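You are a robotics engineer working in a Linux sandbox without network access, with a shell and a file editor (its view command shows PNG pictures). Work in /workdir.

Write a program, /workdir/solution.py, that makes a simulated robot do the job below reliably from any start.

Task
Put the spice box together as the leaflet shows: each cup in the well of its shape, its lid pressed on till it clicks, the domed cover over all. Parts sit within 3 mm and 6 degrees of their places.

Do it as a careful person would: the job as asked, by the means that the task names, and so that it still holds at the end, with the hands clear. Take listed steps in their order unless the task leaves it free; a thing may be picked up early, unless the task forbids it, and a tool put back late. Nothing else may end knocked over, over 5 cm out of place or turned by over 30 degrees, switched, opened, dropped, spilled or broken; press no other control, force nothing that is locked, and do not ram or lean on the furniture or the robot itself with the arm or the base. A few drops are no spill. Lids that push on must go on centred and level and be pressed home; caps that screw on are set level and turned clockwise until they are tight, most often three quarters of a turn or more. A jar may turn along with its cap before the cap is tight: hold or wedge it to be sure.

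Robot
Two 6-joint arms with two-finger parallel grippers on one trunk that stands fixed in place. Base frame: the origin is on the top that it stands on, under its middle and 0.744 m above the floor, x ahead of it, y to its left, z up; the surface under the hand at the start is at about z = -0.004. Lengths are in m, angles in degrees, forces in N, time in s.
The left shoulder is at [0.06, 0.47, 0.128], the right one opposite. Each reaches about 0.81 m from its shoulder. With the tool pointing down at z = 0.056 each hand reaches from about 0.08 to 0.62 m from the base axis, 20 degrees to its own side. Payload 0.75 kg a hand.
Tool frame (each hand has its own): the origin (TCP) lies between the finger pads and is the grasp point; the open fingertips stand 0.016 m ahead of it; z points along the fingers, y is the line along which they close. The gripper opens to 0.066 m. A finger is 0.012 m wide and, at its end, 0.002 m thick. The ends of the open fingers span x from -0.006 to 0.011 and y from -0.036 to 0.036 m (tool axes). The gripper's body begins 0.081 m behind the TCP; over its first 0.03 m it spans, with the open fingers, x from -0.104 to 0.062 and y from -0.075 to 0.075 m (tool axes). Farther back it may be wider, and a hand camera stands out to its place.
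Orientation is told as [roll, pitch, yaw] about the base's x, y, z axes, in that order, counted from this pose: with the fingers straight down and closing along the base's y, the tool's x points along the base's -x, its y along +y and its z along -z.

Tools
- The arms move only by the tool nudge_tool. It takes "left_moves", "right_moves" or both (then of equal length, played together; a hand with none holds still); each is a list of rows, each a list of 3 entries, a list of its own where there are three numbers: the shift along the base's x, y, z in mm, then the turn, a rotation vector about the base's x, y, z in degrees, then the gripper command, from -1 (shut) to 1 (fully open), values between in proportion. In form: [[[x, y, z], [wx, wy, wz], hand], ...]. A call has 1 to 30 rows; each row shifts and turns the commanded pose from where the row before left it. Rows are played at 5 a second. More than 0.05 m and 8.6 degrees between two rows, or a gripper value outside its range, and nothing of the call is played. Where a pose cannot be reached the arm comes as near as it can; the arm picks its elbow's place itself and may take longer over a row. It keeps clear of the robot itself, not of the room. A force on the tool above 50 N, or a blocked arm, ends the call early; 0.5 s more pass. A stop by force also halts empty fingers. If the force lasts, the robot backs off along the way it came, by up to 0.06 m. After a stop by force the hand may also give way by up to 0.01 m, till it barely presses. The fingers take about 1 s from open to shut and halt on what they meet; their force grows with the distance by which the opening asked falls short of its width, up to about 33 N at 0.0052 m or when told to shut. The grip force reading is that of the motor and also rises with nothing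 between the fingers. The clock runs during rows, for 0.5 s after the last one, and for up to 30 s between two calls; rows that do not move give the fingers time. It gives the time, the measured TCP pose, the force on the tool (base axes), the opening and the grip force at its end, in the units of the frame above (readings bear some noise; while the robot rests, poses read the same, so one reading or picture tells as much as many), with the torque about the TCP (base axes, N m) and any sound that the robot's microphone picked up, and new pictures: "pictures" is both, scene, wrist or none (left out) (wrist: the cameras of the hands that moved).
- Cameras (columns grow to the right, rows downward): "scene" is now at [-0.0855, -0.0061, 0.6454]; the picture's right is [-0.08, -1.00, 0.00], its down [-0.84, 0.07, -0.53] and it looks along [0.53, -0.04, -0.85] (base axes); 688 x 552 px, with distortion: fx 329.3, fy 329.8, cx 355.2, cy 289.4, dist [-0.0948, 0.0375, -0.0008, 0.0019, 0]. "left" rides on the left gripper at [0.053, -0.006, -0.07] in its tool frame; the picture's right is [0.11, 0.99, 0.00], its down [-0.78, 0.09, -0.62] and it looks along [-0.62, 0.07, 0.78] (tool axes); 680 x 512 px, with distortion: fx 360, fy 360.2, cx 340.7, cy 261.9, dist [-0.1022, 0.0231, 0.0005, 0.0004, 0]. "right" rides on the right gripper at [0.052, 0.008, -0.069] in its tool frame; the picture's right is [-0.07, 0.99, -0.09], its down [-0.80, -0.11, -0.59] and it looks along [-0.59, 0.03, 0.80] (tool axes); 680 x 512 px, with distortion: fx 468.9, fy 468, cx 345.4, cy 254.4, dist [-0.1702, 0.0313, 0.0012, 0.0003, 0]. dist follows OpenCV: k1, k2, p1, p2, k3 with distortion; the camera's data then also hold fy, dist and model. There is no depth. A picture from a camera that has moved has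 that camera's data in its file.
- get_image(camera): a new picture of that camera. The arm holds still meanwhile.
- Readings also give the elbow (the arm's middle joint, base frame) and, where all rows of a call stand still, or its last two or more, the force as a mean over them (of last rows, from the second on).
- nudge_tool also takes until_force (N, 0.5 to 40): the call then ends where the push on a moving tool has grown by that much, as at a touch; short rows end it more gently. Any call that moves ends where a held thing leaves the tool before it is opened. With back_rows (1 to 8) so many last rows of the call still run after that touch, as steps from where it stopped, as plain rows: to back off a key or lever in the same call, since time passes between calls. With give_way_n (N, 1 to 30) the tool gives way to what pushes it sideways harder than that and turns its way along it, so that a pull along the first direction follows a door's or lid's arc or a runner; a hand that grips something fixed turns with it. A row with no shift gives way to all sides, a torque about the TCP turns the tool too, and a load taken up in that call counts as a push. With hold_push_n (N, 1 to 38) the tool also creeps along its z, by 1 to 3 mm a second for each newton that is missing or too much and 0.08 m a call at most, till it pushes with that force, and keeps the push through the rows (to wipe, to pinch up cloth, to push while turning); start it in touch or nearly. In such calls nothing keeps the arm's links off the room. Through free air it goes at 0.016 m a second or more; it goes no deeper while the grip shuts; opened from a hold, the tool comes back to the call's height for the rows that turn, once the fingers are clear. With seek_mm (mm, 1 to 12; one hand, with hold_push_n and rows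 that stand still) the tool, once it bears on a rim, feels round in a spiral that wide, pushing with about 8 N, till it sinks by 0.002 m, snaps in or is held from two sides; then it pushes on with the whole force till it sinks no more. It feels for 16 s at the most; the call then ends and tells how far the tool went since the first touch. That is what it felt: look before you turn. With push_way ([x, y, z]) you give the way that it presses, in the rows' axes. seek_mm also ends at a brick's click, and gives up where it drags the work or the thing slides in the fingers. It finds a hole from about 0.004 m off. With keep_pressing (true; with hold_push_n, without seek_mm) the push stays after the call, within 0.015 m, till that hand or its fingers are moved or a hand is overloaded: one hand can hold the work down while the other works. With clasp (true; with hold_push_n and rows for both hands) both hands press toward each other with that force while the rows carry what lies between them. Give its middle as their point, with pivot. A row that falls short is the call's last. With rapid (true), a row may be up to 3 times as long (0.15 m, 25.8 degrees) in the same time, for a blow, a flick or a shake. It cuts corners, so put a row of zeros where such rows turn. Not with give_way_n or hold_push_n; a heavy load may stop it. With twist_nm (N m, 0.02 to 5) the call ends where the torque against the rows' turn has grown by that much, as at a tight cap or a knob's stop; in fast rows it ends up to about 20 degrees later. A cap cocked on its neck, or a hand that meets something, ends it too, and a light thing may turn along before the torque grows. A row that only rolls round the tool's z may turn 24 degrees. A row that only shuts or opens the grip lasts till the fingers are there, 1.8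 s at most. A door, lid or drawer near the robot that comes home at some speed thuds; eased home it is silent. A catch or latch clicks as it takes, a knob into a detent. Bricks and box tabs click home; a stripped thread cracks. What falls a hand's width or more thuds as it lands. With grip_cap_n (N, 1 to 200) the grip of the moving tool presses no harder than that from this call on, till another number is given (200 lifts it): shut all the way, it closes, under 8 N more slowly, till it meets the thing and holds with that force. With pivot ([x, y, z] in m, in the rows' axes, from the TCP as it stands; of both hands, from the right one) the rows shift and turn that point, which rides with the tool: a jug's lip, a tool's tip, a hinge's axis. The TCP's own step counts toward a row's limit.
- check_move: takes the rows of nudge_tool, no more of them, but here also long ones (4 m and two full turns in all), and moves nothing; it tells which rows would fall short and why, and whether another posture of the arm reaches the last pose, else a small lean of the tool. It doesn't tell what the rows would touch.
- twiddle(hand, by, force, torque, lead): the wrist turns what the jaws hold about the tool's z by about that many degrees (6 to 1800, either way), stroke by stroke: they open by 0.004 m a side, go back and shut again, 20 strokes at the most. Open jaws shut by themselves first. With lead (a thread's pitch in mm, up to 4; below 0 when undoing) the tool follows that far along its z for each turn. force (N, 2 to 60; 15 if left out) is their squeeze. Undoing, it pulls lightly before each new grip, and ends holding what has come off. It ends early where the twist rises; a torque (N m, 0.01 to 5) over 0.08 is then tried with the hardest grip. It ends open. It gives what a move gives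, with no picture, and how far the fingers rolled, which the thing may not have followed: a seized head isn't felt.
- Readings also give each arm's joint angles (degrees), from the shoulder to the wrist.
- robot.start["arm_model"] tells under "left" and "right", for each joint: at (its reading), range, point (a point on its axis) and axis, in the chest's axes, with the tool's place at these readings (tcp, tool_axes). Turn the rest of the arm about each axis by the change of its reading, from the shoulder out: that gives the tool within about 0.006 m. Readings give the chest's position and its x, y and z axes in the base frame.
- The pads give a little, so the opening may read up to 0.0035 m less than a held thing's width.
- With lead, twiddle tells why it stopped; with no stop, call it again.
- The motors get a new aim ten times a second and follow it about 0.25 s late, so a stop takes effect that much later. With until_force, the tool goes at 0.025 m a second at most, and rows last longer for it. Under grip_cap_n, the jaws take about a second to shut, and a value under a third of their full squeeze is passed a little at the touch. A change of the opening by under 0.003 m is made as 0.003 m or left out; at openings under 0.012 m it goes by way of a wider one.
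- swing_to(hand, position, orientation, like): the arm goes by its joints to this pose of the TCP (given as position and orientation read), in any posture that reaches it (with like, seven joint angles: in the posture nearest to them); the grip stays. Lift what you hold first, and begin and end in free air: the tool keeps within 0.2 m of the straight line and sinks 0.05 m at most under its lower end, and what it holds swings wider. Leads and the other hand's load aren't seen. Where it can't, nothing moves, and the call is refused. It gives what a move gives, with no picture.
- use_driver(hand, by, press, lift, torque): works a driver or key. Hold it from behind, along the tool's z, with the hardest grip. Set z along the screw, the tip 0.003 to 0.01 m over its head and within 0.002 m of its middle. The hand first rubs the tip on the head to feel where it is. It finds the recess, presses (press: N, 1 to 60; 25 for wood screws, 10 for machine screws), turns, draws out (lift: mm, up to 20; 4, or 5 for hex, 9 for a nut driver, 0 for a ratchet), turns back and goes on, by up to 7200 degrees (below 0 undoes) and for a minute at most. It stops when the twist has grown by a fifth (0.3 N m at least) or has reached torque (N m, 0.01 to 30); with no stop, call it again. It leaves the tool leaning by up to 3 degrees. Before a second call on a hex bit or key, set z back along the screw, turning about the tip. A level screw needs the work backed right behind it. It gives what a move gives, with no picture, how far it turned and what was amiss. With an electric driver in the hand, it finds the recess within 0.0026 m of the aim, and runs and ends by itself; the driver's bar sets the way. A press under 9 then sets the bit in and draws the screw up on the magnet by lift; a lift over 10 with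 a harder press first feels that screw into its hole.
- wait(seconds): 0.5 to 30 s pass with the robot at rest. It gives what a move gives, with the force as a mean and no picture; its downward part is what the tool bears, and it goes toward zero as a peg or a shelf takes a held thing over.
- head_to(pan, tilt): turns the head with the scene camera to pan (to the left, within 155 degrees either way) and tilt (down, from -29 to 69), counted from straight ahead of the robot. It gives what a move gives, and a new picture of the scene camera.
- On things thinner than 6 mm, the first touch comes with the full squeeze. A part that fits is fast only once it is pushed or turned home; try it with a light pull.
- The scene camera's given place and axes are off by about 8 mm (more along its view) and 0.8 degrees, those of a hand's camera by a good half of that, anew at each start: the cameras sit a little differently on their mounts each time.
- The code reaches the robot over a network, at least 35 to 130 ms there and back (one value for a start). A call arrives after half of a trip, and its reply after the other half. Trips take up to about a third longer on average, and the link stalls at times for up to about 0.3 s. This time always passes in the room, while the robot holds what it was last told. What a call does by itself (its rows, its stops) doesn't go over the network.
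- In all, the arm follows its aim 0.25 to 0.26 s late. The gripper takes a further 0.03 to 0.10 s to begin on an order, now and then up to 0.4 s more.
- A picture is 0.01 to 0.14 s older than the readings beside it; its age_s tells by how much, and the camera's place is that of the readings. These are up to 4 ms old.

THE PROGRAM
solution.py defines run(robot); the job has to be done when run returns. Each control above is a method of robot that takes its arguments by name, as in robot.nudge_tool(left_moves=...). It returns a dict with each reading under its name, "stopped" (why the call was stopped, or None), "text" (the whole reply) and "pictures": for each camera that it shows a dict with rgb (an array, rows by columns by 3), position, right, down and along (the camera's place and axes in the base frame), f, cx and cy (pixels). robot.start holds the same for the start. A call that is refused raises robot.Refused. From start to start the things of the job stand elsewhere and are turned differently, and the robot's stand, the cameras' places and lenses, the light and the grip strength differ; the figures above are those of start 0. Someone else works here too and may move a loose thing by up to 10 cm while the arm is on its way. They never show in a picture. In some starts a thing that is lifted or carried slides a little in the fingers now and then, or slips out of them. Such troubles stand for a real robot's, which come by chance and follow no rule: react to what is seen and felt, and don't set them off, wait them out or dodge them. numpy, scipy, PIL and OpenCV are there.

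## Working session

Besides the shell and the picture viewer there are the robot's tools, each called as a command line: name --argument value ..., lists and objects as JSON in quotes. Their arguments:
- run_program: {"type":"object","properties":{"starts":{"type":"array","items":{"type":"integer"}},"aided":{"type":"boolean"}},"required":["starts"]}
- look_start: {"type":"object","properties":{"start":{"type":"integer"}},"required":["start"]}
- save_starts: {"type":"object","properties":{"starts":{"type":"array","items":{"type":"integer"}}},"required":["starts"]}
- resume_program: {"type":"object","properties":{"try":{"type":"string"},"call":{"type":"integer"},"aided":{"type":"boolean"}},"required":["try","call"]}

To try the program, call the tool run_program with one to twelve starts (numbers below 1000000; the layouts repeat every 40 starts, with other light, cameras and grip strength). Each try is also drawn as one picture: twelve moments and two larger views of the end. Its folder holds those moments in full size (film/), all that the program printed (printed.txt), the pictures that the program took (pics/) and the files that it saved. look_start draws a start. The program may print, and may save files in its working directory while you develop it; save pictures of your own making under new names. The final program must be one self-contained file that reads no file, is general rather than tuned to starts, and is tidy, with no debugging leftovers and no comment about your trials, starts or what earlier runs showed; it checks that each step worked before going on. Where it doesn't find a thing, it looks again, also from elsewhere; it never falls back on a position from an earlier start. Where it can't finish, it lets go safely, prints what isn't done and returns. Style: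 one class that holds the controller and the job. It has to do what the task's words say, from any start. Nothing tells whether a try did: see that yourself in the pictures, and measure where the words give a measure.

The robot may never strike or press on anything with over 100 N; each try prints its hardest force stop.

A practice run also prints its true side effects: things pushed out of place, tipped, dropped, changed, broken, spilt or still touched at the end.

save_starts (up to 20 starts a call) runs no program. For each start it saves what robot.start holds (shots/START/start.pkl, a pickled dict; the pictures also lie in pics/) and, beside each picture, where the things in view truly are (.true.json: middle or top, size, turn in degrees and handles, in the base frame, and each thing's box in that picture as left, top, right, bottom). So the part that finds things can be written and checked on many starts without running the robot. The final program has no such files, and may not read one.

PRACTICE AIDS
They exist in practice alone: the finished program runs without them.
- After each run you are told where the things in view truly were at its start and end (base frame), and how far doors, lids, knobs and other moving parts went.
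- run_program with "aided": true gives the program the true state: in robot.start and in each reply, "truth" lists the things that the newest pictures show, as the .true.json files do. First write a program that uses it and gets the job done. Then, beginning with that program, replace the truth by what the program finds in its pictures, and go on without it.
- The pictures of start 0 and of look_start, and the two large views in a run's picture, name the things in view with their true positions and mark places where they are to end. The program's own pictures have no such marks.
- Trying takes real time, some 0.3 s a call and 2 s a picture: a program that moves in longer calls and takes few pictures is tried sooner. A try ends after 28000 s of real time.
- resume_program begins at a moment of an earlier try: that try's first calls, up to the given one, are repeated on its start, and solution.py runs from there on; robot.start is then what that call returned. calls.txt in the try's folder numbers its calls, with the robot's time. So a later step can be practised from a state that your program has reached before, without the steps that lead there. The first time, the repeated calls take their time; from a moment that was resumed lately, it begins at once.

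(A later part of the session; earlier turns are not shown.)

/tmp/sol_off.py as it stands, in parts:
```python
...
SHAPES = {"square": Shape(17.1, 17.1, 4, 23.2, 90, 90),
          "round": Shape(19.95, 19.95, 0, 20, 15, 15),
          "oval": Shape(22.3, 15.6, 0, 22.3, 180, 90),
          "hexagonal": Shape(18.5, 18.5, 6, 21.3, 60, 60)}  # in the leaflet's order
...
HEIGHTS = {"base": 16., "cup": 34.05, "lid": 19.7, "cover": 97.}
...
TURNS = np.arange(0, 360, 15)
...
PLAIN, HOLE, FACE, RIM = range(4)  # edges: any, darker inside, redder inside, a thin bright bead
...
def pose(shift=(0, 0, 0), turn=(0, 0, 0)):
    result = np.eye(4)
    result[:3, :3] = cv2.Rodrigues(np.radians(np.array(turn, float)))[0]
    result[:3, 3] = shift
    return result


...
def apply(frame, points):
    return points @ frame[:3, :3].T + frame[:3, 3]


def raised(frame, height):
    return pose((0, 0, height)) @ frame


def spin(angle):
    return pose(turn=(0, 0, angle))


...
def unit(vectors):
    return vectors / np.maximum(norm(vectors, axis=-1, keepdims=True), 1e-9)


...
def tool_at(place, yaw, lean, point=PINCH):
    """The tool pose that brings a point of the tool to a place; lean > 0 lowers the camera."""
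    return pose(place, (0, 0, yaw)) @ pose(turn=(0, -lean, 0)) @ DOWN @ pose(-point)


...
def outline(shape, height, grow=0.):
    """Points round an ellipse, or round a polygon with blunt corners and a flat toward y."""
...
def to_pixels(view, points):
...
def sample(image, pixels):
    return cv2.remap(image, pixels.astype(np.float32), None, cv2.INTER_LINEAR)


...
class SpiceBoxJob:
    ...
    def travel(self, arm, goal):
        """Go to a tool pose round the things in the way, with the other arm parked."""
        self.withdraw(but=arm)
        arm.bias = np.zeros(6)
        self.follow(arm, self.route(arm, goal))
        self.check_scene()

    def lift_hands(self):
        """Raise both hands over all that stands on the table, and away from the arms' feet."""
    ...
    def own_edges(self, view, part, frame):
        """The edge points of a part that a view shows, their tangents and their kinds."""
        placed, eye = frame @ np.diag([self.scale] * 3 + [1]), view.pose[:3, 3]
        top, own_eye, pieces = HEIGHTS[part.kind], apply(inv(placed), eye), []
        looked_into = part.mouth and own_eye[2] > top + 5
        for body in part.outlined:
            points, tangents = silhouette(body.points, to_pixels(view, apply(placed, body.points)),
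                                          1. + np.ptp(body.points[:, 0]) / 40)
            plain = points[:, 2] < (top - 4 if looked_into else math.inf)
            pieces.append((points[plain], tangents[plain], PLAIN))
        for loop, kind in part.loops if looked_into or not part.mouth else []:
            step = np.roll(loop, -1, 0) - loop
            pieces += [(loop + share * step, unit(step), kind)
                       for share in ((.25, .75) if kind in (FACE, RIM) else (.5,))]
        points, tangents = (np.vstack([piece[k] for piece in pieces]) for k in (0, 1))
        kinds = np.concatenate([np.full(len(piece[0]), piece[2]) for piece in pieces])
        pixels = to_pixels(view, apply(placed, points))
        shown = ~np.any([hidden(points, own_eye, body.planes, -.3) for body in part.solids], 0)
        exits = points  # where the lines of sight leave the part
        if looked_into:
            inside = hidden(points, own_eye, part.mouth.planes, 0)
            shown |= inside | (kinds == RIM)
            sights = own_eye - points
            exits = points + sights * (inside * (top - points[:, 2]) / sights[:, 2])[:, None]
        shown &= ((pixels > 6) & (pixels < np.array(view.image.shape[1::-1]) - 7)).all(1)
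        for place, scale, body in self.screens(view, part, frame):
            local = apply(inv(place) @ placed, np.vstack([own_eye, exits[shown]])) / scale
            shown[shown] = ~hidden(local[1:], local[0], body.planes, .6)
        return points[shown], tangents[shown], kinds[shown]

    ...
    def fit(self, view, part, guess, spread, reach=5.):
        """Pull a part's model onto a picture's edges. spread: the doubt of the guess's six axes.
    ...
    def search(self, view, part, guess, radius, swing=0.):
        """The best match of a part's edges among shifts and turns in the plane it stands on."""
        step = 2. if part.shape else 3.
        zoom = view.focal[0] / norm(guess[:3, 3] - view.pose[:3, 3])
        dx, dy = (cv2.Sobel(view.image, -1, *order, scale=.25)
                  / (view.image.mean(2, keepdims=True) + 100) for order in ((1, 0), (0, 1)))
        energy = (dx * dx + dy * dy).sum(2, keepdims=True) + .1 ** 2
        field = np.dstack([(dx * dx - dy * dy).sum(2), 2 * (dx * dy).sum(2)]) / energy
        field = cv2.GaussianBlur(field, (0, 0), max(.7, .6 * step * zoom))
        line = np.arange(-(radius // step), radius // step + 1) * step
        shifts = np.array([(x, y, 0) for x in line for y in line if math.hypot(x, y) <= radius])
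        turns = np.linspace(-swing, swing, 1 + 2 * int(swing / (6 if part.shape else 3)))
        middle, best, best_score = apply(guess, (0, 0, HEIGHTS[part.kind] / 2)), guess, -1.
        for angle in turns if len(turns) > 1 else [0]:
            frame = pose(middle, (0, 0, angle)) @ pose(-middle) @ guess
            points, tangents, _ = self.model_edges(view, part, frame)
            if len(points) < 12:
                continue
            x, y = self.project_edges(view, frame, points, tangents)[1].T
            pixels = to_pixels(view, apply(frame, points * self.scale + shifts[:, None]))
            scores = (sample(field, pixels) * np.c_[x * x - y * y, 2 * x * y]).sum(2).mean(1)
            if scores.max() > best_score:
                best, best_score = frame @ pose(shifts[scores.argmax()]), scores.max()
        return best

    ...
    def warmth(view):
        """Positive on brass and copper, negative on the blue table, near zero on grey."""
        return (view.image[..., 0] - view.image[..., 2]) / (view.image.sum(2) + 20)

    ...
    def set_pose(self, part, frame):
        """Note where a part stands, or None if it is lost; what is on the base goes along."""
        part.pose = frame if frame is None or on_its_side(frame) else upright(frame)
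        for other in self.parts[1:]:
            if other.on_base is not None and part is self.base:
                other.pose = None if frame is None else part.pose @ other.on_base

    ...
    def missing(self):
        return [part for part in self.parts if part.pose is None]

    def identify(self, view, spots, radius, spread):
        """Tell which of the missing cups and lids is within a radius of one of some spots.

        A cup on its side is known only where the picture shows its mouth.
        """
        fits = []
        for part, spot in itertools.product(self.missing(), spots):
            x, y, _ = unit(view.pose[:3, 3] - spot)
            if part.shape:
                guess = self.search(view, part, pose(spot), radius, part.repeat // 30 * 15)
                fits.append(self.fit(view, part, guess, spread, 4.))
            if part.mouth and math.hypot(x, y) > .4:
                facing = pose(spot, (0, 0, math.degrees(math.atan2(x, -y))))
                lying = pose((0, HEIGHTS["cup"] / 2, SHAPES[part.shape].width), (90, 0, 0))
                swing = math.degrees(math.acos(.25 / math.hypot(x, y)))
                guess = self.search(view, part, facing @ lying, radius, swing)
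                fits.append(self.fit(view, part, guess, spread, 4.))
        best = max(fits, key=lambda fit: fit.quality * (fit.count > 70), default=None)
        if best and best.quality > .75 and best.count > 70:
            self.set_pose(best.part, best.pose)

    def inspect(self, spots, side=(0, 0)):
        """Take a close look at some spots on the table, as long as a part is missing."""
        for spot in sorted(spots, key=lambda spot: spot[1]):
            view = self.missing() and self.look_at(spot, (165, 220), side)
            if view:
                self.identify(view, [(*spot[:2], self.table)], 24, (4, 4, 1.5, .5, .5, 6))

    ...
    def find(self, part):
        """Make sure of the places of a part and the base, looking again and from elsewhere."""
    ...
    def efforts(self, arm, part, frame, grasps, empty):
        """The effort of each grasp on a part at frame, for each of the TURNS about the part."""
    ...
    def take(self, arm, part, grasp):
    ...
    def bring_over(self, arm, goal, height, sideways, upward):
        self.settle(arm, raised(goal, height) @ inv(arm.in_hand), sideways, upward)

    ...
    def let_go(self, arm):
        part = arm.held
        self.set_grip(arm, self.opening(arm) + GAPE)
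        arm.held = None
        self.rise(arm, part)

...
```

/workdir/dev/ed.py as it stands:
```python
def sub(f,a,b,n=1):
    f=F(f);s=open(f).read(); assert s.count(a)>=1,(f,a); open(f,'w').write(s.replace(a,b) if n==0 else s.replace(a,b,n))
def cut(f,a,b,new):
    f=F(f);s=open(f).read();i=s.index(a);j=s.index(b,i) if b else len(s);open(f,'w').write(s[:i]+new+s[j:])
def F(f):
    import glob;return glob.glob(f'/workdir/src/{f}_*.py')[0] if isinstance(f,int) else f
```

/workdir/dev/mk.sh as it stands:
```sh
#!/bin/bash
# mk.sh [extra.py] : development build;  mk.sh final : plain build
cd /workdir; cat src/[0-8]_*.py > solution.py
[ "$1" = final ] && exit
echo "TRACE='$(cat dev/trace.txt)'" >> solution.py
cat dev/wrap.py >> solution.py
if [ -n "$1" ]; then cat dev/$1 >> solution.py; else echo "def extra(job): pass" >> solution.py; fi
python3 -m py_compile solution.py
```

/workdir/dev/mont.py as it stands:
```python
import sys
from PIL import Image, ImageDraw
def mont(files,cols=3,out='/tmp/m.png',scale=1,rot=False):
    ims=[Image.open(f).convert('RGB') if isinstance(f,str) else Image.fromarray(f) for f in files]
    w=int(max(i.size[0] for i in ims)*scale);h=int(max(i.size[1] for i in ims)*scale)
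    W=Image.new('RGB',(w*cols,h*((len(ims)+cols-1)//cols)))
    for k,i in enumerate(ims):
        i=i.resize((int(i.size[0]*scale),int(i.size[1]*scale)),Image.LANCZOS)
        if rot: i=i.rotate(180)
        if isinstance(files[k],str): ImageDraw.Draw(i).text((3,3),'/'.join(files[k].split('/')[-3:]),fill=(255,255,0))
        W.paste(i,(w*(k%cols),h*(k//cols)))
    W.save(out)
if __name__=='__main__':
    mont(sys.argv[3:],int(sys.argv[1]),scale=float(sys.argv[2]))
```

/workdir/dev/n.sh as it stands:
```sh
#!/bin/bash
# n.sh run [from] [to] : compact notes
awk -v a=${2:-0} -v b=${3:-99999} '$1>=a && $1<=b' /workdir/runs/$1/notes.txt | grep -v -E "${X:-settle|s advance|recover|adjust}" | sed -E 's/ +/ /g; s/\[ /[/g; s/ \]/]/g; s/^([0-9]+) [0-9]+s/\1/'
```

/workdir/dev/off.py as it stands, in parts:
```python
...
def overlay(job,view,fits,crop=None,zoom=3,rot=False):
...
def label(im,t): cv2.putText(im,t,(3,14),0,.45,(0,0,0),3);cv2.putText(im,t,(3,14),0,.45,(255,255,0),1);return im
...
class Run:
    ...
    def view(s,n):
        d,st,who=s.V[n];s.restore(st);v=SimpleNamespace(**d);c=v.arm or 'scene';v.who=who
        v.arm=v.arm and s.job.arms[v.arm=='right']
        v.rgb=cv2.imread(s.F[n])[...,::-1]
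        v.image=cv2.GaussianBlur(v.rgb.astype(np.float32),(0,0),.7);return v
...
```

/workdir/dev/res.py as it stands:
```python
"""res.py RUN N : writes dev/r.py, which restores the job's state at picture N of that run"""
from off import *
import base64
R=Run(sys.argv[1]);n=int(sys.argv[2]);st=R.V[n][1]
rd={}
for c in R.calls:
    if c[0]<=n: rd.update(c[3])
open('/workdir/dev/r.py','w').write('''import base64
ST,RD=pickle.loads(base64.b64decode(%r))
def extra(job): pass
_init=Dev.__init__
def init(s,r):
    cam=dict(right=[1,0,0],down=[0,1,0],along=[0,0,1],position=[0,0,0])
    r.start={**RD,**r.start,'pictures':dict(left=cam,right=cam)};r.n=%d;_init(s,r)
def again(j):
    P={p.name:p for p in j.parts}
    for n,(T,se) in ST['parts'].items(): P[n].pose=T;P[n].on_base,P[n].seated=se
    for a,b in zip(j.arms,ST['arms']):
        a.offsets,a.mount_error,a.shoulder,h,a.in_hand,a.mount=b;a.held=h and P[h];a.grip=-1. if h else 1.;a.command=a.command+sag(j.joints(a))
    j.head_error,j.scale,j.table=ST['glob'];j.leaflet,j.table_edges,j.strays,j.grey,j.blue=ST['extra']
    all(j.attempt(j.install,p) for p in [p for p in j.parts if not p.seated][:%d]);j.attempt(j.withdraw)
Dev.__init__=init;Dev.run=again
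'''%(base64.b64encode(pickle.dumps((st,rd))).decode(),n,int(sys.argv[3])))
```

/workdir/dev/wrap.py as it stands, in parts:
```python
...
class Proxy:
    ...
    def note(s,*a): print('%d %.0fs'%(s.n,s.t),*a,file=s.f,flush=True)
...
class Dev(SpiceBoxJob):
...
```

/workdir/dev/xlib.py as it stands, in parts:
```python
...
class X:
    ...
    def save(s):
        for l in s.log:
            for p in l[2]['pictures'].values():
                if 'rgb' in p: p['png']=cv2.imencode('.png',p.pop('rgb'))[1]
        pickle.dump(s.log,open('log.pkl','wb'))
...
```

```bash
cd /workdir/dev; cat > /tmp/t2.py <<'E'
import sys;sys.path.insert(0,'/workdir/dev')
from off import *
import glob,os
rows=[]
for d in sorted(glob.glob('/workdir/runs/02[56]_*')):
    R=Run(os.path.basename(d))
    j=R.job;r=[]
    for n,pn,guess,spread,reach,T,q,c,w,parts in R.fits:
        if w=='identify' and 'cup' in pn and q>.8 and c>70:
            v=R.view(n);p=R.P[pn];e=apply(inv(T),v.pose[:3,3]);h=unit(e*(1,1,0))
            if norm(e[:2])/norm(e)<.3: continue
            o=outline(p.shape,0);near=unit(o)@h>.7;far=unit(o)@h<-.7
            out=[]
            for P in (np.vstack([o[near]+(0,0,z) for z in(10,17,24)]),np.vstack([o[far]*.94+(0,0,z) for z in(10,17,24)])):
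                c=sample(v.image,to_pixels(v,apply(T,P*j.scale))[None])[0]
                out+=[np.median((c[:,0]-c[:,2])/(c.sum(1)+20)),np.median((c[:,0]-c[:,1])/(c.sum(1)+20))]
            r.append(out)
    rows+=r
rows=np.array(rows);print(len(rows));print(np.percentile(rows,[0,2,10,50,90,98,100],axis=0))
E
python3 /tmp/t2.py
```

```text
5
[[-0.03 -0.05  0.4   0.13]
 [-0.03 -0.05  0.41  0.13]
 [-0.01 -0.05  0.44  0.14]
 [ 0.02 -0.04  0.51  0.17]
 [ 0.04 -0.03  0.53  0.22]
 [ 0.05 -0.03  0.54  0.24]
 [ 0.05 -0.03  0.54  0.24]]
```

```bash
cd /workdir/dev; sed -i "s/if w=='identify' and 'cup' in pn and q>.8 and c>70:/if w=='<listcomp>' or w=='refit' and 'cup' in pn and q>.8 and c>70 and R.V[n][2] in ('take',) and reach==5:/; s/<.3: continue/<.25: continue/" /tmp/t2.py; python3 /tmp/t2.py
```

```text
168
[[-0.08 -0.07  0.26  0.01]
 [-0.07 -0.06  0.38  0.14]
 [-0.04 -0.04  0.41  0.16]
 [ 0.01 -0.01  0.5   0.22]
 [ 0.1   0.02  0.57  0.29]
 [ 0.13  0.03  0.61  0.32]
 [ 0.15  0.04  0.61  0.33]]
```

```bash
cd /workdir/dev; cat > /tmp/e.py <<'E'
import sys;sys.path.insert(0,'/workdir/dev')
from ed import *
sub(5,'''        for loop, kind in part.loops if looked_into or not part.mouth else []:
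''','''        closed = part.mouth and not looked_into
        for loop, kind in [(outline(part.shape, 0), PLAIN)] if closed else part.loops:
''')
sub(5,'apply(frame, points * self.scale + shifts[:, None]))','apply(frame, points * self.scale) + shifts[:, None])')
sub(5,'frame @ pose(shifts[scores.argmax()]), scores.max()','pose(shifts[scores.argmax()]) @ frame, scores.max()')
cut(6,'    def identify(','    def inspect(','''    def search_toppled(self, view, cup, spot, radius):
        """The likeliest pose of a cup on its side that shows one of its ends to the camera."""
        x, y, _ = unit(view.pose[:3, 3] - spot)
        top = HEIGHTS["cup"] * self.scale
        facing = pose(spot, (0, 0, math.degrees(math.atan2(x, -y))))
        lying = pose((0, top / 2, SHAPES[cup.shape].width * self.scale), (90, 0, 0))
        swing = math.degrees(math.acos(.25 / math.hypot(x, y)))
        guess = self.search(view, cup, facing @ lying, radius, swing)
        end = to_pixels(view, apply(guess, outline(cup.shape, top, -7)))[None]
        hollow = np.median(sample(self.warmth(view), end)) > self.grey + .22
        return guess if hollow else guess @ pose((0, 0, top), (0, 180, 0))

    def identify(self, view, spots, radius, spread):
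        """Tell which of the missing cups and lids is within a radius of one of some spots."""
        fits = []
        for part, spot in itertools.product(self.missing(), spots):
            guesses = []
            if part.shape:
                guesses.append(self.search(view, part, pose(spot), radius, part.repeat // 30 * 15))
            if part.mouth and unit(view.pose[:3, 3] - spot)[2] < .92:
                guesses.append(self.search_toppled(view, part, spot, radius))
            fits += [self.fit(view, part, guess, spread, 4.) for guess in guesses]
        best = max(fits, key=lambda fit: fit.quality * (fit.count > 70), default=None)
        if best and best.quality > .75 and best.count > 70:
            self.set_pose(best.part, best.pose)

''')
E
python3 /tmp/e.py; cat > i1.py <<'E'
"""i1.py RUN n... : identification offline"""
import sys;sys.path.insert(0,'/workdir/dev')
from off import *
R=Run(sys.argv[1]);j=R.job
ims=[]
for n in map(int,sys.argv[2:]):
    v=R.view(n)
    fits=[];f0=j.fit
    def f(*a,**k):
        r=f0(*a,**k);fits.append(r);return r
    j.fit=f
    sp=min(j.strays,key=lambda s:norm(to_pixels(v,s)-(400,280)))
    print(n,sp,v.pose[:3,3],[p.name for p in j.missing()])
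    j.identify(v,[(*sp[:2],j.table)],24,(4,4,1.5,.5,.5,6))
    j.fit=f0
    for r in sorted(fits,key=lambda r:-r.quality)[:2]:
        print('  ',r.part.name,'%.2f'%r.quality,r.count,r.pose[:3,3],r.pose[:3,2]);ims.append(label(overlay(j,v,[(r.part,r.pose)],crop=360),'%d %.2f'%(n,r.quality)))
mont(ims,4)
E
python3 i1.py 028_start29 190 196; ./mk.sh r.py
```

```text
190 [416.01  45.51   8.65] [447.32  71.59 169.22] ['round cup']
   round cup 0.28 49 [404.34  36.97  -7.98] [-0.    0.01  1.  ]
196 [415.92  45.44   8.65] [302.01  43.8  126.17] ['round cup']
   round cup 0.99 144 [388.62  49.12  14.91] [ 1.   -0.08  0.  ]
   round cup 0.34 56 [406.8   47.38  -2.2 ] [0. 0. 1.]
```

resume_program --try "026_start29" --call 183

```text
start 29: the program ran to its end; ended at 532 s after 193 calls; force stops 0; side effects: none; picture: runs/029_start29/film.png
truly, at the start (base frame, m): spice box base middle [0.219, 0.019, 0.003], turned -5.0 degrees; round spice cup middle [0.372, 0.045, 0.013], turned 160.0 degrees; square spice cup middle [0.284, 0.257, 0.013], turned -25.0 degrees; hexagonal spice cup middle [0.378, -0.062, 0.013], turned -158.0 degrees; oval spice cup middle [0.123, 0.269, 0.013], turned 157.0 degrees; domed cover middle [0.235, -0.258, 0.046], turned 127.0 degrees; round copper lid middle [0.093, -0.344, 0.005], turned 71.0 degrees; square copper lid middle [0.413, 0.144, 0.005], turned 26.0 degrees; hexagonal copper lid middle [0.025, -0.282, 0.005], turned -15.0 degrees; oval copper lid middle [0.026, 0.127, 0.005], turned -12.0 degrees; leaflet middle [0.548, -0.039, 0.132], turned -99.0 degrees
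truly, at the end (base frame, m): spice box base middle [0.219, 0.019, 0.003], turned -5.0 degrees; round spice cup middle [0.188, 0.056, 0.018], turned 72.0 degrees; square spice cup middle [0.256, 0.049, 0.018], turned -95.0 degrees; hexagonal spice cup middle [0.378, -0.062, 0.013], turned -158.0 degrees; oval spice cup middle [0.123, 0.269, 0.013], turned 157.0 degrees; domed cover middle [0.235, -0.258, 0.046], turned 127.0 degrees; round copper lid middle [0.093, -0.344, 0.005], turned 71.0 degrees; square copper lid middle [0.413, 0.144, 0.005], turned 26.0 degrees; hexagonal copper lid middle [0.025, -0.282, 0.005], turned -15.0 degrees; oval copper lid middle [0.026, 0.127, 0.005], turned -12.0 degrees
Trouble: the round cup is not where it was
Trouble: the round cup is not quite home
```

```bash
cd /workdir/dev; X='settle|  press' ./n.sh 029_start29 183 400 | cut -c1-170; cat > hv.py <<'E'
import sys;sys.path.insert(0,'/workdir/dev')
from off import *
R=Run(sys.argv[1]);a,b=(list(map(int,sys.argv[2:]))+[0,9999])[:2] if len(sys.argv)!=3 else (int(sys.argv[2]),9999)
print(' '.join(f'{n}:{R.V[n][2]}' for n in R.V if a<=n<=b and R.V[n][0]['arm']))
E
python3 hv.py 029_start29
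```

```text
183 advance round cup
202 PLAN round cup left e31.5 lean-75 RELAY [388.8 49.5] [365. 75.] 4.7s
207 track round cup q0.98/119 [0.2 -1.9 -1.6] [0. 0.1 0.1] z19.6
209 track round cup q1.00/121 [-0.1 0. 0.1] [0. 0. -0.1] z19.8
215 held 3 q0.81/109 [0.6 1.4 -0.1] [-0.1 -0.7 0.3] pinch [10.7 -0.7 10.7] w40.2
216 set_down left [365. 75. -6.4][0. 0. 0.]
220 held 3 q0.85/114 [0.1 -0.2 -2.] [-4.1 -0.1 -0.2] pinch [10. -0.6 10.6] w40.2
228 track round cup q0.15/25 [4.4 -2.2 -0.1] [0.2 0. 0.] z-0.1
228 !! set_down the round cup is not where it was
228 !! advance the round cup is not where it was
228 recover
230 advance round cup
255 PLAN round cup right e8.2 lean50 RELAY [363.4 53.4] [115. -50.] 6.1s
259 track round cup q0.86/132 [-0.7 0.8 1.5] [-0.3 0. 0.3] z21.7
261 track round cup q0.90/139 [0. -0.2 0.1] [-0. 0. 0.] z21.9
266 held 3 q0.94/121 [-0.4 0.9 -1.2] [0.3 -0. 0.2] pinch [-1.1 -0.5 5.8] w40.2
267 set_down right [115. -50. -6.4][0. 0. -135.]
271 held 3 q0.92/123 [0.3 -0.8 0.8] [0.6 0.5 0.] pinch [-0.8 -0. 4.4] w40.2
280 track round cup q0.96/116 [1.7 -0.3 0.8] [0. 0.1 0.] z0.8
280 advance round cup
285 PLAN round cup right e2.0 lean-12 final [116.7 -50.3] [192.9 57.2] 1.0s
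289 track round cup q0.98/128 [-0. -0.3 0.1] [0. 0. -0.] z0.9
291 track round cup q0.94/135 [-0.4 0.1 0.3] [0.1 0. 0.] z1.3
295 held 3 q0.96/119 [0.5 -1. -0.3] [0.3 0.1 0.] pinch [4. -0.4 8.9] w40.8
299 held 3 q0.93/114 [-0. 0.2 0.1] [0.1 0.1 0.] pinch [4. -0.5 8.8] w40.8
299 track base q0.88/81 [0. 0.5 0.1] [-0. 0. 0.1] z0.1
301 held 3 q0.90/112 [0.2 -0.2 -0.2] [0. -0.1 -0.] pinch [4.1 -0.4 9.1] w40.8
301 track base q0.91/67 [0.2 -0.1 -0.] [-0.2 0.1 -0.1] z0.1
310 held 3 q0.92/108 [-0. -0.3 0.2] [-0.3 -0.6 -0.] pinch [4. -0.1 8.8] w40.5
310 seat put_in q0.82 [0.5 8. 0.8]
314 advance round cup
319 PLAN round cup right e0.1 lean-0 final [193.2 58.] [193.2 57.5] 1.0s
321 press_cup right round cup
322 track base q0.94/157 [-0.3 -0.1 0.5] [-0. 0. -0.1] z0.5
322 seat look_over q0.84 [0.5 7.6 0.8]
344 track base q0.94/161 [-0.4 0. 0.3] [-0.1 0.2 -0.] z0.8
344 seat look_over q0.82 [1.3 -0.3 5.4]
344 seat check_seated q0.82 [1.3 -0.3 5.4]
344 !! advance the round cup is not quite home
344 recover
346 advance round cup
351 PLAN round cup right e0.5 lean-0 final [193.1 56.3] [192.6 57.4] 1.0s
353 press_cup right round cup
354 track base q0.94/155 [-0. 0.1 0.] [-0. 0.1 0.] z0.8
354 seat look_over q0.86 [0.7 -1.4 1.6]
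374 track base q0.93/186 [0.2 0.2 -0.1] [-0. 0.1 -0.] z0.7
374 seat look_over q0.89 [0.3 0.1 0.7]
374 seat check_seated q0.89 [0.3 0.1 0.7]
374 sits round cup q0.93/129 [-0. 0.1 0.] [-0.1 -0.1 0.]
376 real 245
190:look_at 196:look_at 207:take 209:take 215:take 220:set_down 228:set_down 237:look_at 243:look_at 249:look_at 259:take 261:take 266:take 271:set_down 280:set_down 289:take 291:take 295:take 299:put_in 301:put_in 310:put_in 322:look_over 344:look_over 354:look_over 374:look_over
```

```bash
cd /workdir/dev; cat show.py; python3 show.py 029_start29 215 220 228 237 243 249 266 271 280;  ./n.sh 029_start29 215 230 | cut -c1-170;./n.sh 029_start29 266 280 | cut -c1-170; python3 - <<'E'
from PIL import Image
i=Image.open('/tmp/m.png');i.resize((i.width*2//3,i.height*2//3)).save('/tmp/m.png')
E
```

```text
"""show.py run n1 n2 ... : pictures with the best fit of each part"""
from off import *
R=Run(sys.argv[1]);job=R.job;ims=[];N=[int(a) for a in sys.argv[2:] if a.isdigit()];crop='c' in sys.argv
for n in N:
    best={}
    for f in R.fits:
        if f[0]==n and f[6]>=best.get(f[1],(0,)*7)[6]: best[f[1]]=f
    v=R.view(n);im=v.rgb.copy();t='%d %s'%(n,v.who)
    if len(best)>3: best=dict([max(best.items(),key=lambda e:e[1][6])])
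    for name,f in best.items():
        for k,(P,se) in f[9].items(): R.P[k].pose=P;R.P[k].on_base,R.P[k].seated=se
        P,Tn,D=job.model_edges(v,R.P[name],f[5]);t+=' %s %.2f'%(name,f[6])
        if crop: ims.append(label(overlay(job,v,[(R.P[name],f[5])],480,rot=bool(v.arm)),'%d %s %.2f'%(n,name,f[6])))
        if len(P):
            u,nn=job.project_edges(v,f[5],P,Tn);m,fo=job.nearest_edges(v,u,nn,D,1.,bead(v,f[5]))
            for a,g in zip(u,fo&(abs(m)<1.3)): cv2.circle(im,tuple(np.round(a*16).astype(int)),14,(0,255,0) if g else (255,0,255),-1,cv2.LINE_AA,4)
    if not crop: ims.append(label(im[::-1,::-1].copy() if v.arm else cv2.resize(im,(680,512)),t))
mont(ims,min(len(ims),4 if crop else 3 if len(ims)!=4 else 2))
215 held 3 q0.81/109 [0.6 1.4 -0.1] [-0.1 -0.7 0.3] pinch [10.7 -0.7 10.7] w40.2
216 set_down left [365. 75. -6.4][0. 0. 0.]
220 held 3 q0.85/114 [0.1 -0.2 -2.] [-4.1 -0.1 -0.2] pinch [10. -0.6 10.6] w40.2
222 press 3.0 [-1.3 -1. -1.7] F [-5.1 4.5 4.7]
228 track round cup q0.15/25 [4.4 -2.2 -0.1] [0.2 0. 0.] z-0.1
228 !! set_down the round cup is not where it was
228 !! advance the round cup is not where it was
266 held 3 q0.94/121 [-0.4 0.9 -1.2] [0.3 -0. 0.2] pinch [-1.1 -0.5 5.8] w40.2
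267 set_down right [115. -50. -6.4][0. 0. -135.]
271 held 3 q0.92/123 [0.3 -0.8 0.8] [0.6 0.5 0.] pinch [-0.8 -0. 4.4] w40.2
274 press 3.0 [0.9 -0.8 0.6] F [0.4 -2.2 8.9]
280 track round cup q0.96/116 [1.7 -0.3 0.8] [0. 0.1 0.] z0.8
```

View /tmp/m.png

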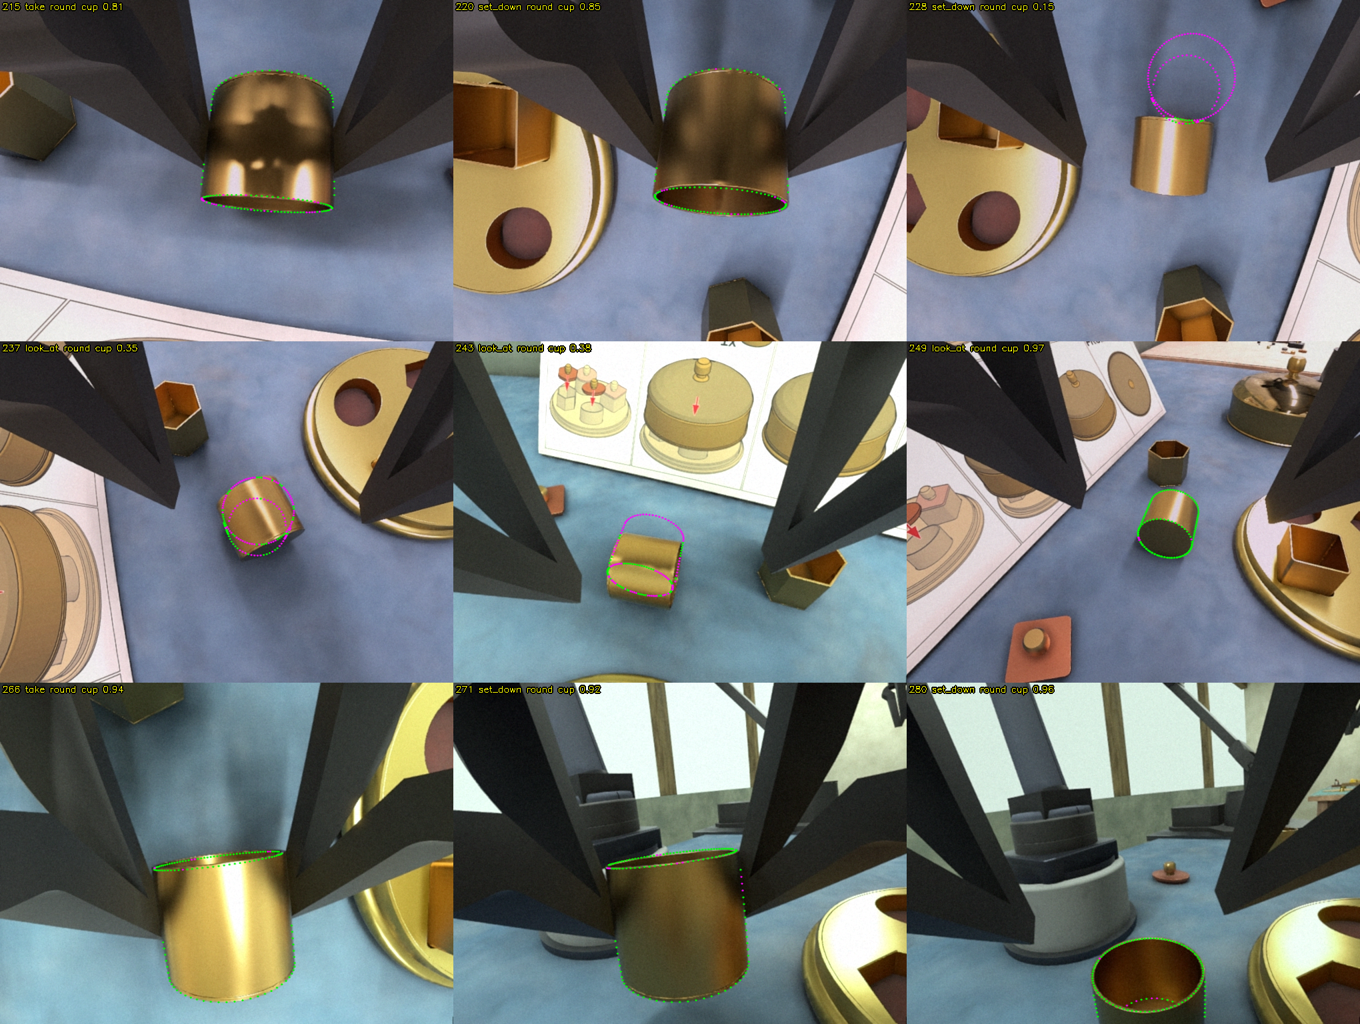

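```bash
cd /workdir/dev; ./n.sh 026_start22 0 140 | grep -E 'advance|PLAN' | head -3; python3 - <<'E'
import sys;sys.path.insert(0,'/workdir/dev')
from off import *
R=Run('026_start22');print([(n,R.V[n][2]) for n in R.V if 85<n<125])
E
cat > lay.py <<'E'
_install=Dev.install
def install(j,part):
    if part.kind=='cup' and not getattr(part,'laid',0):
        part.laid=1
        j.find(part);opts=[]
        for arm in j.arms:
            for lean in(-30,30):
                g=tool_at((0,0,22),0,lean);e=j.efforts(arm,part,part.pose,[g],True)[0]
                for k,t in enumerate(TURNS):
                    if t%max(SHAPES[part.shape].grip_step,45 if part.shape=='round' else 0) or e[k]==math.inf: continue
                    tip=spin(t)@pose(turn=(0,np.sign(lean)*68,0))@spin(-t);tip=pose((0,0,-apply(tip,part.solids[0].points*j.scale)[:,2].min()))@tip
                    gg=spin(t)@g;p=j.efforts(arm,part,part.pose,[tip@gg],False)[0];p=p+np.random.RandomState(k).rand(24)*3
                    opts.append((e[k]+p.min(),arm,gg,part.pose@spin(TURNS[p.argmin()])@tip))
        e,arm,g,goal=min(opts,key=lambda o:o[0],default=(math.inf,0,0,0));j.note('LAY',part.name,e)
        if e<30:
            j.take(arm,part,g);j.travel(arm,raised(goal,30)@inv(arm.in_hand));j.bring_over(arm,goal,4,3,3);j.let_go(arm);part.pose=None;j.lift_hands()
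    _install(j,part)
Dev.install=install
E
```

```text
140 PLAN square cup left e2.2 lean-12 final [343.3 415.2] [348.7 -57.1] 0.8s
[(86, 'calibration_views'), (88, 'check_scene'), (89, 'calibration_views'), (91, 'check_scene'), (92, 'calibration_views'), (94, 'check_scene'), (95, 'calibration_views'), (97, 'check_scene'), (98, 'calibration_views'), (100, 'check_scene'), (101, 'calibration_views'), (103, 'check_scene'), (104, 'calibration_views'), (107, 'calibrate'), (108, 'find_table'), (109, 'find'), (110, 'scan_scene'), (112, 'check_scene'), (113, 'look_at'), (115, 'check_scene'), (116, 'look_at'), (118, 'check_scene'), (119, 'look_at'), (123, 'check_scene'), (124, 'look_at')]
```

```bash
cd /workdir/dev; python3 res.py 026_start22 109 4; cat r.py lay.py > r2.py; ./mk.sh r2.py
```

```text
(no output)
```

resume_program --try "026_start22" --call 109

```text
start 22: the program ran to its end; ended at 906 s after 568 calls; force stops 0; side effects: none; picture: runs/030_start22/film.png
truly, at the start (base frame, m): spice box base middle [0.333, -0.015, 0.005], turned -111.0 degrees; round spice cup middle [0.316, 0.333, 0.014], turned 72.0 degrees; square spice cup middle [0.349, 0.415, 0.014], turned -97.0 degrees; hexagonal spice cup middle [0.248, 0.26, 0.014], turned -146.0 degrees; oval spice cup middle [0.351, 0.182, 0.014], turned 177.0 degrees; domed cover middle [0.318, -0.34, 0.047], turned 170.0 degrees; round copper lid middle [0.041, -0.105, 0.007], turned -50.0 degrees; square copper lid middle [0.443, -0.133, 0.007], turned 178.0 degrees; hexagonal copper lid middle [0.491, 0.165, 0.007], turned -121.0 degrees; oval copper lid middle [0.236, -0.134, 0.007], turned -127.0 degrees; leaflet middle [0.639, 0.024, 0.138], turned -96.0 degrees
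truly, at the end (base frame, m): spice box base middle [0.333, -0.015, 0.005], turned -111.0 degrees; round spice cup middle [0.376, 0.004, 0.02], turned 17.0 degrees; square spice cup middle [0.353, -0.057, 0.019], turned 158.0 degrees; hexagonal spice cup middle [0.314, 0.028, 0.02], turned -50.0 degrees; oval spice cup middle [0.291, -0.033, 0.02], turned -66.0 degrees; domed cover middle [0.313, -0.259, 0.047], turned 168.0 degrees; round copper lid middle [0.041, -0.105, 0.007], turned -50.0 degrees; square copper lid middle [0.443, -0.133, 0.007], turned 178.0 degrees; hexagonal copper lid middle [0.491, 0.165, 0.007], turned -121.0 degrees; oval copper lid middle [0.236, -0.134, 0.007], turned -127.0 degrees
```

```bash
cd /workdir/dev; X='settle|  press|track base|seat|sits' ./n.sh 030_start22 109 700 | cut -c1-130
```

```text
137 LAY square cup 0.7106829460471777
141 track square cup q0.93/140 [-0.6 -0.5 0.] [-0. 0. -0.4] z-0.2
146 track square cup q0.95/138 [0.2 -0.5 0.3] [-0. 0.1 -0.1] z0.2
152 held 3 q0.82/104 [0.2 -1.1 -0.3] [-0.4 -0.1 -1.2] pinch [3.7 -1. 10.] w34.5
163 advance square cup
186 PLAN square cup left e3.4 lean50 RELAY [346. 421.1] [390. 400.] 3.9s
190 track square cup q0.74/111 [0.8 0.6 -0.7] [0.3 -0.2 0.3] z16.6
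192 track square cup q0.72/108 [0.1 -0.5 -0.8] [0.1 -0.3 -0.3] z15.8
195 held 3 q0.94/90 [-0.1 -0.3 -0.5] [-0.2 0.3 -0.1] pinch [-0.7 -0.2 6.] w34.5
196 set_down left [390. 400. -1.8][0. 0. 30.]
199 held 3 q0.94/66 [-0.6 1.1 0.9] [-0.4 -0. -0.3] pinch [-0.2 -0.1 4.4] w34.5
207 track square cup q0.98/110 [1.5 -2.9 0.9] [0.1 0.1 0.4] z0.9
207 advance square cup
212 PLAN square cup left e2.5 lean-12 final [391.5 397.1] [348.7 -57.1] 0.8s
216 track square cup q0.91/163 [-0.1 -0.1 -0.8] [0. -0. -0.1] z0.0
218 track square cup q0.91/163 [-0.1 -0.3 -0.3] [0.1 -0.1 0.1] z-0.3
224 held 3 q0.89/144 [1.1 0.6 0.] [0.2 -0.2 0.4] pinch [5. -0.3 11.1] w34.5
228 held 3 q0.86/128 [-0.1 -0.1 -0.1] [-0. -0.4 -0.2] pinch [4.8 -0.1 11.1] w34.5
230 held 3 q0.89/132 [-0. -0.2 0.2] [0. -0. 0.1] pinch [4.9 0.1 11.] w34.5
241 held 3 q0.90/114 [-0. 0.1 -0.5] [0. -0.1 -0.1] pinch [4.7 0.1 11.5] w34.5
245 advance square cup
253 PLAN square cup right e1.0 lean-0 final [348.6 -56.6] [348.3 -56.7] 5.3s
255 press_cup right square cup
282 LAY round cup 0.5616682212063602
288 track round cup q0.97/150 [-0.5 -0.6 0.7] [0.1 -0. 0.] z0.2
290 track round cup q0.98/149 [0.1 -0.4 -0.1] [0. -0. -0.] z0.1
293 held 3 q0.99/133 [0.6 -0.2 0.1] [-0. -0.2 -0.] pinch [1.2 -0. 6.1] w40.3
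303 advance round cup
320 PLAN round cup left e3.0 lean50 RELAY [315.1 345.8] [115. -75.] 3.6s
324 track round cup q0.94/146 [-0.1 0.8 -0.4] [0. -0. -0.] z19.9
326 track round cup q0.86/133 [0. 0.2 -0.1] [0. -0. -0.1] z19.8
332 held 3 q0.94/87 [0.2 -0.6 -0.7] [-0.3 0.4 0.4] pinch [-1.1 -0.1 7.] w40.0
333 set_down left [115. -75. -1.8][0. 0. -30.]
337 held 3 q0.99/92 [-0. -0.6 -0.1] [-0.6 0.1 -0.] pinch [-1.2 0.1 7.2] w40.0
345 track round cup q0.99/133 [-0.7 -2.8 0.3] [0.1 -0.3 -0.] z0.3
345 advance round cup
350 PLAN round cup left e0.8 lean-0 final [114.3 -77.8] [372.6 4.5] 0.9s
354 track round cup q0.79/135 [0.4 0.5 -0.7] [0. -0.1 0.] z-0.4
356 track round cup q0.82/140 [-0.2 -0.3 -0.] [0.1 -0.3 0.] z-0.4
360 held 3 q0.83/133 [0.6 -0.6 -0.2] [0.1 -0.7 0.] pinch [4.1 0.1 8.8] w40.0
364 held 3 q0.90/145 [-0. 0.3 0.4] [-0.2 0.1 -0.] pinch [4.4 -0.1 8.5] w40.0
366 held 3 q0.92/147 [-0.2 -0.4 -0.4] [0.1 -0. -0.] pinch [3.9 0.1 8.8] w40.0
379 held 3 q0.88/120 [0.3 0.7 0.2] [0.5 -0.1 -0.] pinch [4.4 -0. 8.6] w40.0
383 advance round cup
388 PLAN round cup left e0.3 lean-0 final [372.3 4.7] [372.3 4.1] 0.9s
390 press_cup left round cup
412 LAY oval cup 0.6516422738966321
416 track oval cup q0.97/147 [-0.2 -0.5 0.] [0. -0. -0.3] z0.5
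418 track oval cup q0.99/149 [-0.1 -0.3 -0.1] [-0. 0. -0.3] z0.4
424 held 3 q0.98/134 [0.7 -0.2 0.1] [0.1 -0.1 0.4] pinch [3.8 0.1 9.] w45.2
434 advance oval cup
457 PLAN oval cup left e3.7 lean-60 RELAY [356.5 182.8] [340. 150.] 3.9s
461 track oval cup q0.81/131 [-2.9 2.4 2.8] [0.2 0.1 -0.2] z15.1
463 track oval cup q0.74/117 [-0.2 0.2 0.2] [0. 0. -0.3] z15.3
467 held 3 q0.85/138 [0.9 1. 0.8] [4.4 4.4 -0.] pinch [9.9 0.2 4.9] w45.0
468 set_down left [340. 150. -1.8][0. 0. 105.]
471 held 3 q0.93/151 [0.3 0.4 -0.2] [0.2 0.1 0.4] pinch [10.1 -0.1 5.3] w45.0
479 track oval cup q0.92/133 [3.1 1.4 0.3] [-0. -0.1 -0.9] z0.3
479 advance oval cup
484 PLAN oval cup left e0.3 lean-0 final [343.1 151.4] [287.6 -33.6] 0.9s
488 track oval cup q0.82/136 [0.7 -0.2 -0.] [0. -0. -0.3] z0.2
490 track oval cup q0.86/142 [0. -0.5 -0.2] [0.2 0. -0.3] z0.0
494 held 3 q0.82/130 [-0.7 1.1 0.2] [0.3 -0. 0.4] pinch [3.6 -0.2 9.5] w31.5
498 held 3 q0.96/151 [-0.4 0.4 0.2] [-0.2 0.2 -0.1] pinch [4.2 -0.3 9.3] w31.5
500 held 3 q0.89/139 [0.3 -0.2 -0.4] [0.3 0.2 0.] pinch [3.7 -0.1 9.7] w31.5
511 held 3 q0.88/121 [0.1 -0.2 0.] [0. -0. -0.] pinch [3.5 -0.1 9.7] w31.5
515 advance oval cup
520 PLAN oval cup left e0.1 lean-0 final [287.7 -33.8] [287.1 -33.8] 0.9s
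522 press_cup left oval cup
549 LAY hexagonal cup 0.7289102917877794
553 track hexagonal cup q1.00/146 [0.1 -0.2 -0.] [0. -0. -0.1] z0.3
555 track hexagonal cup q0.99/145 [-0.1 -0.3 0.] [0.2 -0.1 -0.] z0.4
558 held 3 q0.98/124 [0.3 -0.8 -0.2] [0.1 -0.3 0.2] pinch [2.1 -0.1 6.4] w37.5
568 advance hexagonal cup
585 PLAN hexagonal cup left e2.9 lean50 RELAY [251.8 243.9] [265. 225.] 3.2s
589 track hexagonal cup q0.94/148 [0.2 -0.1 -0.3] [-0. -0. 0.3] z18.5
591 track hexagonal cup q0.89/139 [0.1 -0.1 -0.8] [-0.2 -0.5 -0.] z17.7
595 held 3 q1.00/96 [-0.5 0.3 -0.6] [0.1 0.5 -0.] pinch [-0.4 -0.3 5.3] w43.2
596 set_down left [265. 225. -1.8][0. 0. 90.]
599 held 3 q0.97/93 [-0.1 0.3 -0.1] [0.1 0.5 0.2] pinch [-0.4 -0.1 5.5] w43.2
607 track hexagonal cup q1.00/125 [3.1 -0.1 0.6] [-0. 0. -0.1] z0.6
607 advance hexagonal cup
612 PLAN hexagonal cup left e0.5 lean-0 final [268.1 224.9] [310.4 27.6] 1.0s
616 track hexagonal cup q0.99/168 [-0.6 0.6 -0.3] [-0.1 -0. 0.4] z0.2
618 track hexagonal cup q0.98/167 [0.3 0.4 -0.3] [-0. -0. -0.2] z-0.0
622 held 3 q0.96/135 [0.4 -0.5 -0.3] [-0.5 0.1 0.2] pinch [3.5 -0. 10.7] w37.5
626 held 3 q0.94/144 [0.1 -0.2 0.6] [-0.1 -0.1 -0.2] pinch [3.4 -0.2 10.1] w37.5
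629 held 3 q0.94/137 [-0.1 0. 0.2] [-0.1 0.1 -0.4] pinch [3.5 -0.1 9.9] w37.5
638 held 3 q0.91/116 [-0.2 -0.3 -0.7] [0. 0. 0.1] pinch [3.7 -0.3 10.6] w37.5
642 advance hexagonal cup
647 PLAN hexagonal cup left e0.3 lean-0 final [310.9 28.7] [311.2 29.] 1.0s
649 press_cup left hexagonal cup
677 real 631
```

```bash
cd /workdir/dev; ./mk.sh; ls ../shots | wc -l; python3 - <<'E'
import sys;sys.path.insert(0,'/workdir/dev')
from off import *
import os
ims=[]
for d in sorted(glob.glob('/workdir/runs/02[56]_*')):
    R=Run(os.path.basename(d));j=R.job;best=None
    G=np.stack(np.meshgrid(np.linspace(210,-210,630),np.linspace(300,0,450)),-1);P=np.dstack([G[...,:1]*0+8,G])
    for n,(dd,st,who) in R.V.items():
        if not dd['arm'] or n<108: continue
        v=SimpleNamespace(**dd);L=st['extra'][0]
        W=apply(L.pose,P[45:225:20,150:620:20]);u=to_pixels(v,W);ok=((u>0)&(u<(680,512))).all(2)&(apply(inv(v.pose),W)[...,2]>50)
        if best is None or ok.mean()>best[0]: best=ok.mean(),n
    n=best[1] if best[0]>.85 else [n for n in R.V if R.V[n][2]=='find_table'][-1]
    v=R.view(n);ims.append(label(sample(np.ascontiguousarray(v.rgb),to_pixels(v,apply(j.leaflet.pose,P))),d[-11:]))
mont(ims[:20],5,scale=.62)
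E
```

```text
20
```

View /tmp/m.png

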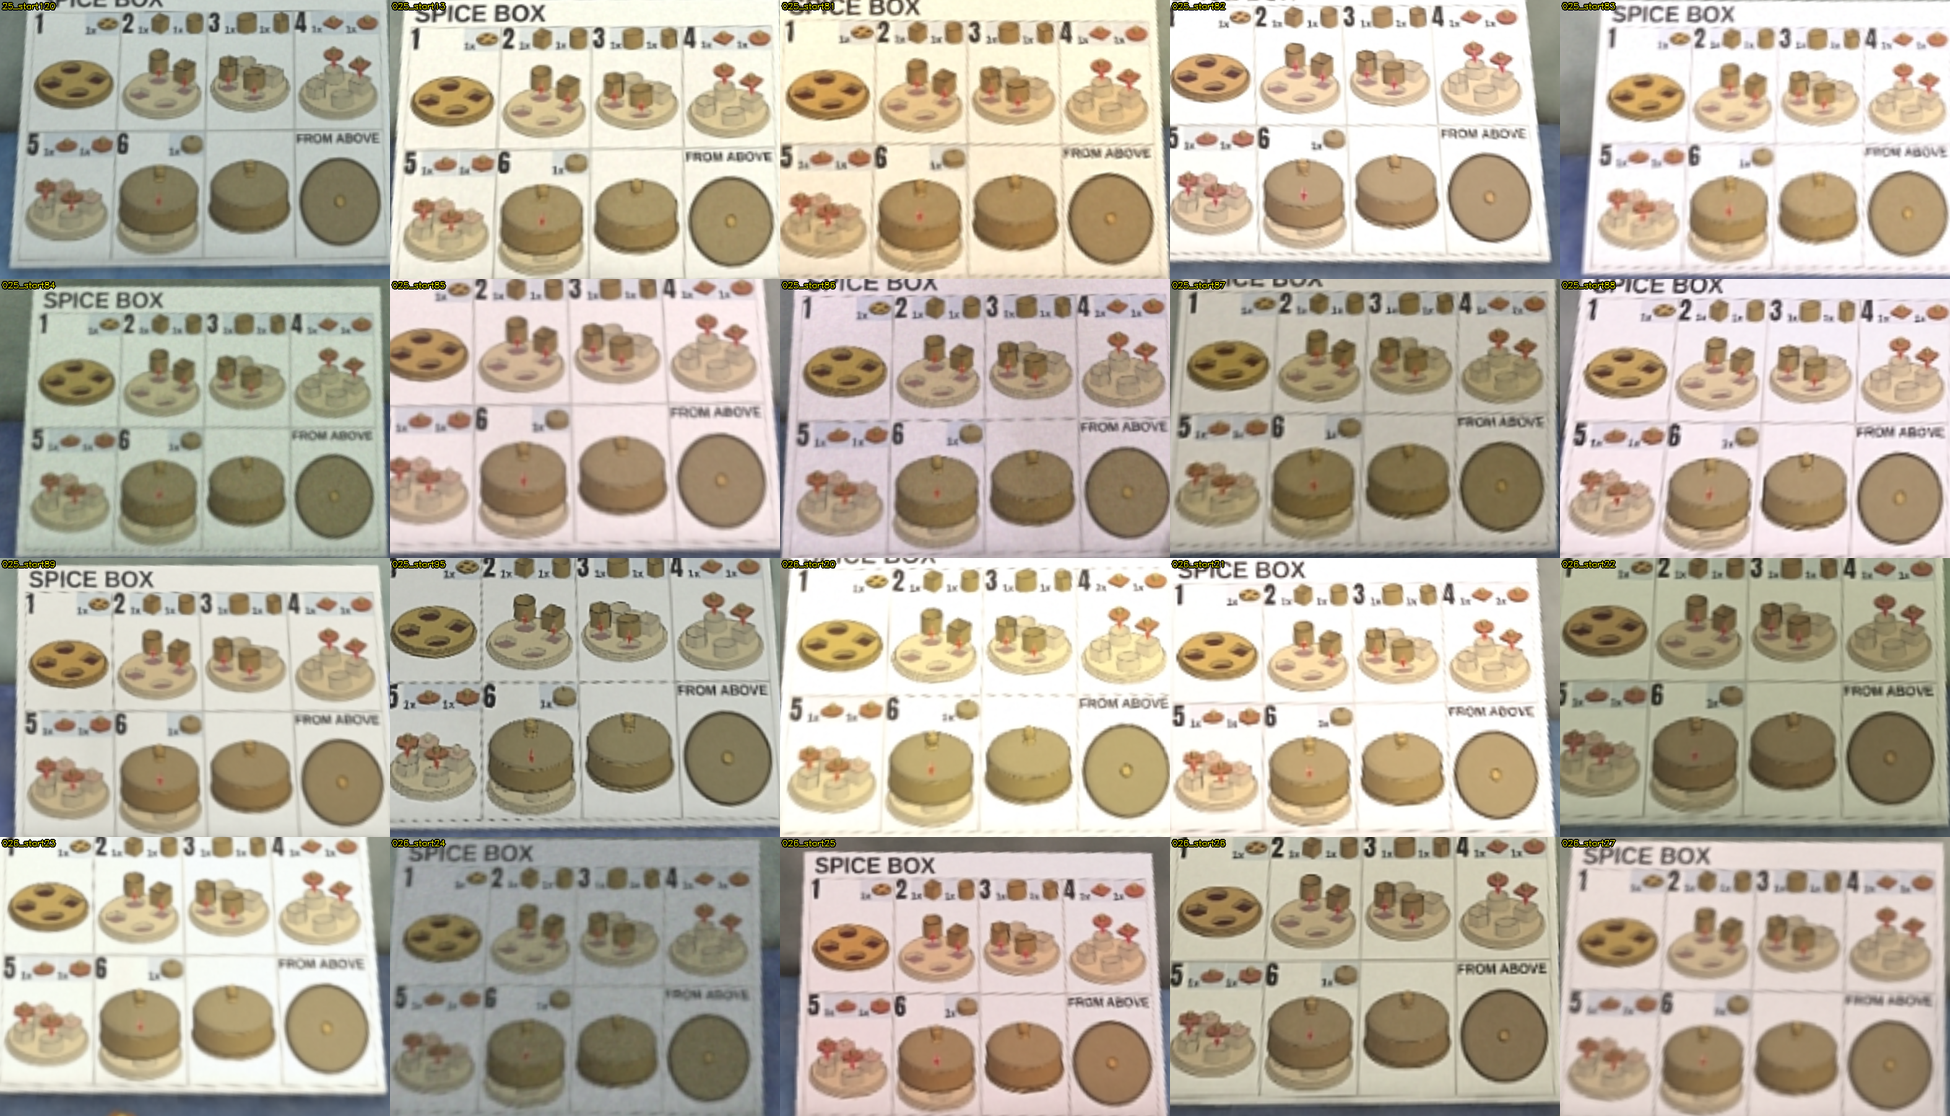

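```bash
cd /workdir/dev; ./mk.sh; tail -3 ../solution.py; ls ../runs | tail -3; awk 'length>100' ../src/*.py
```

```text
    finally:
        pickle.dump((job.views,job.fits,r.calls,job.state()),open('log.pkl','wb'));r.note('real',round(time.time()-t0))
def extra(job): pass
028_start29
029_start29
030_start22
```

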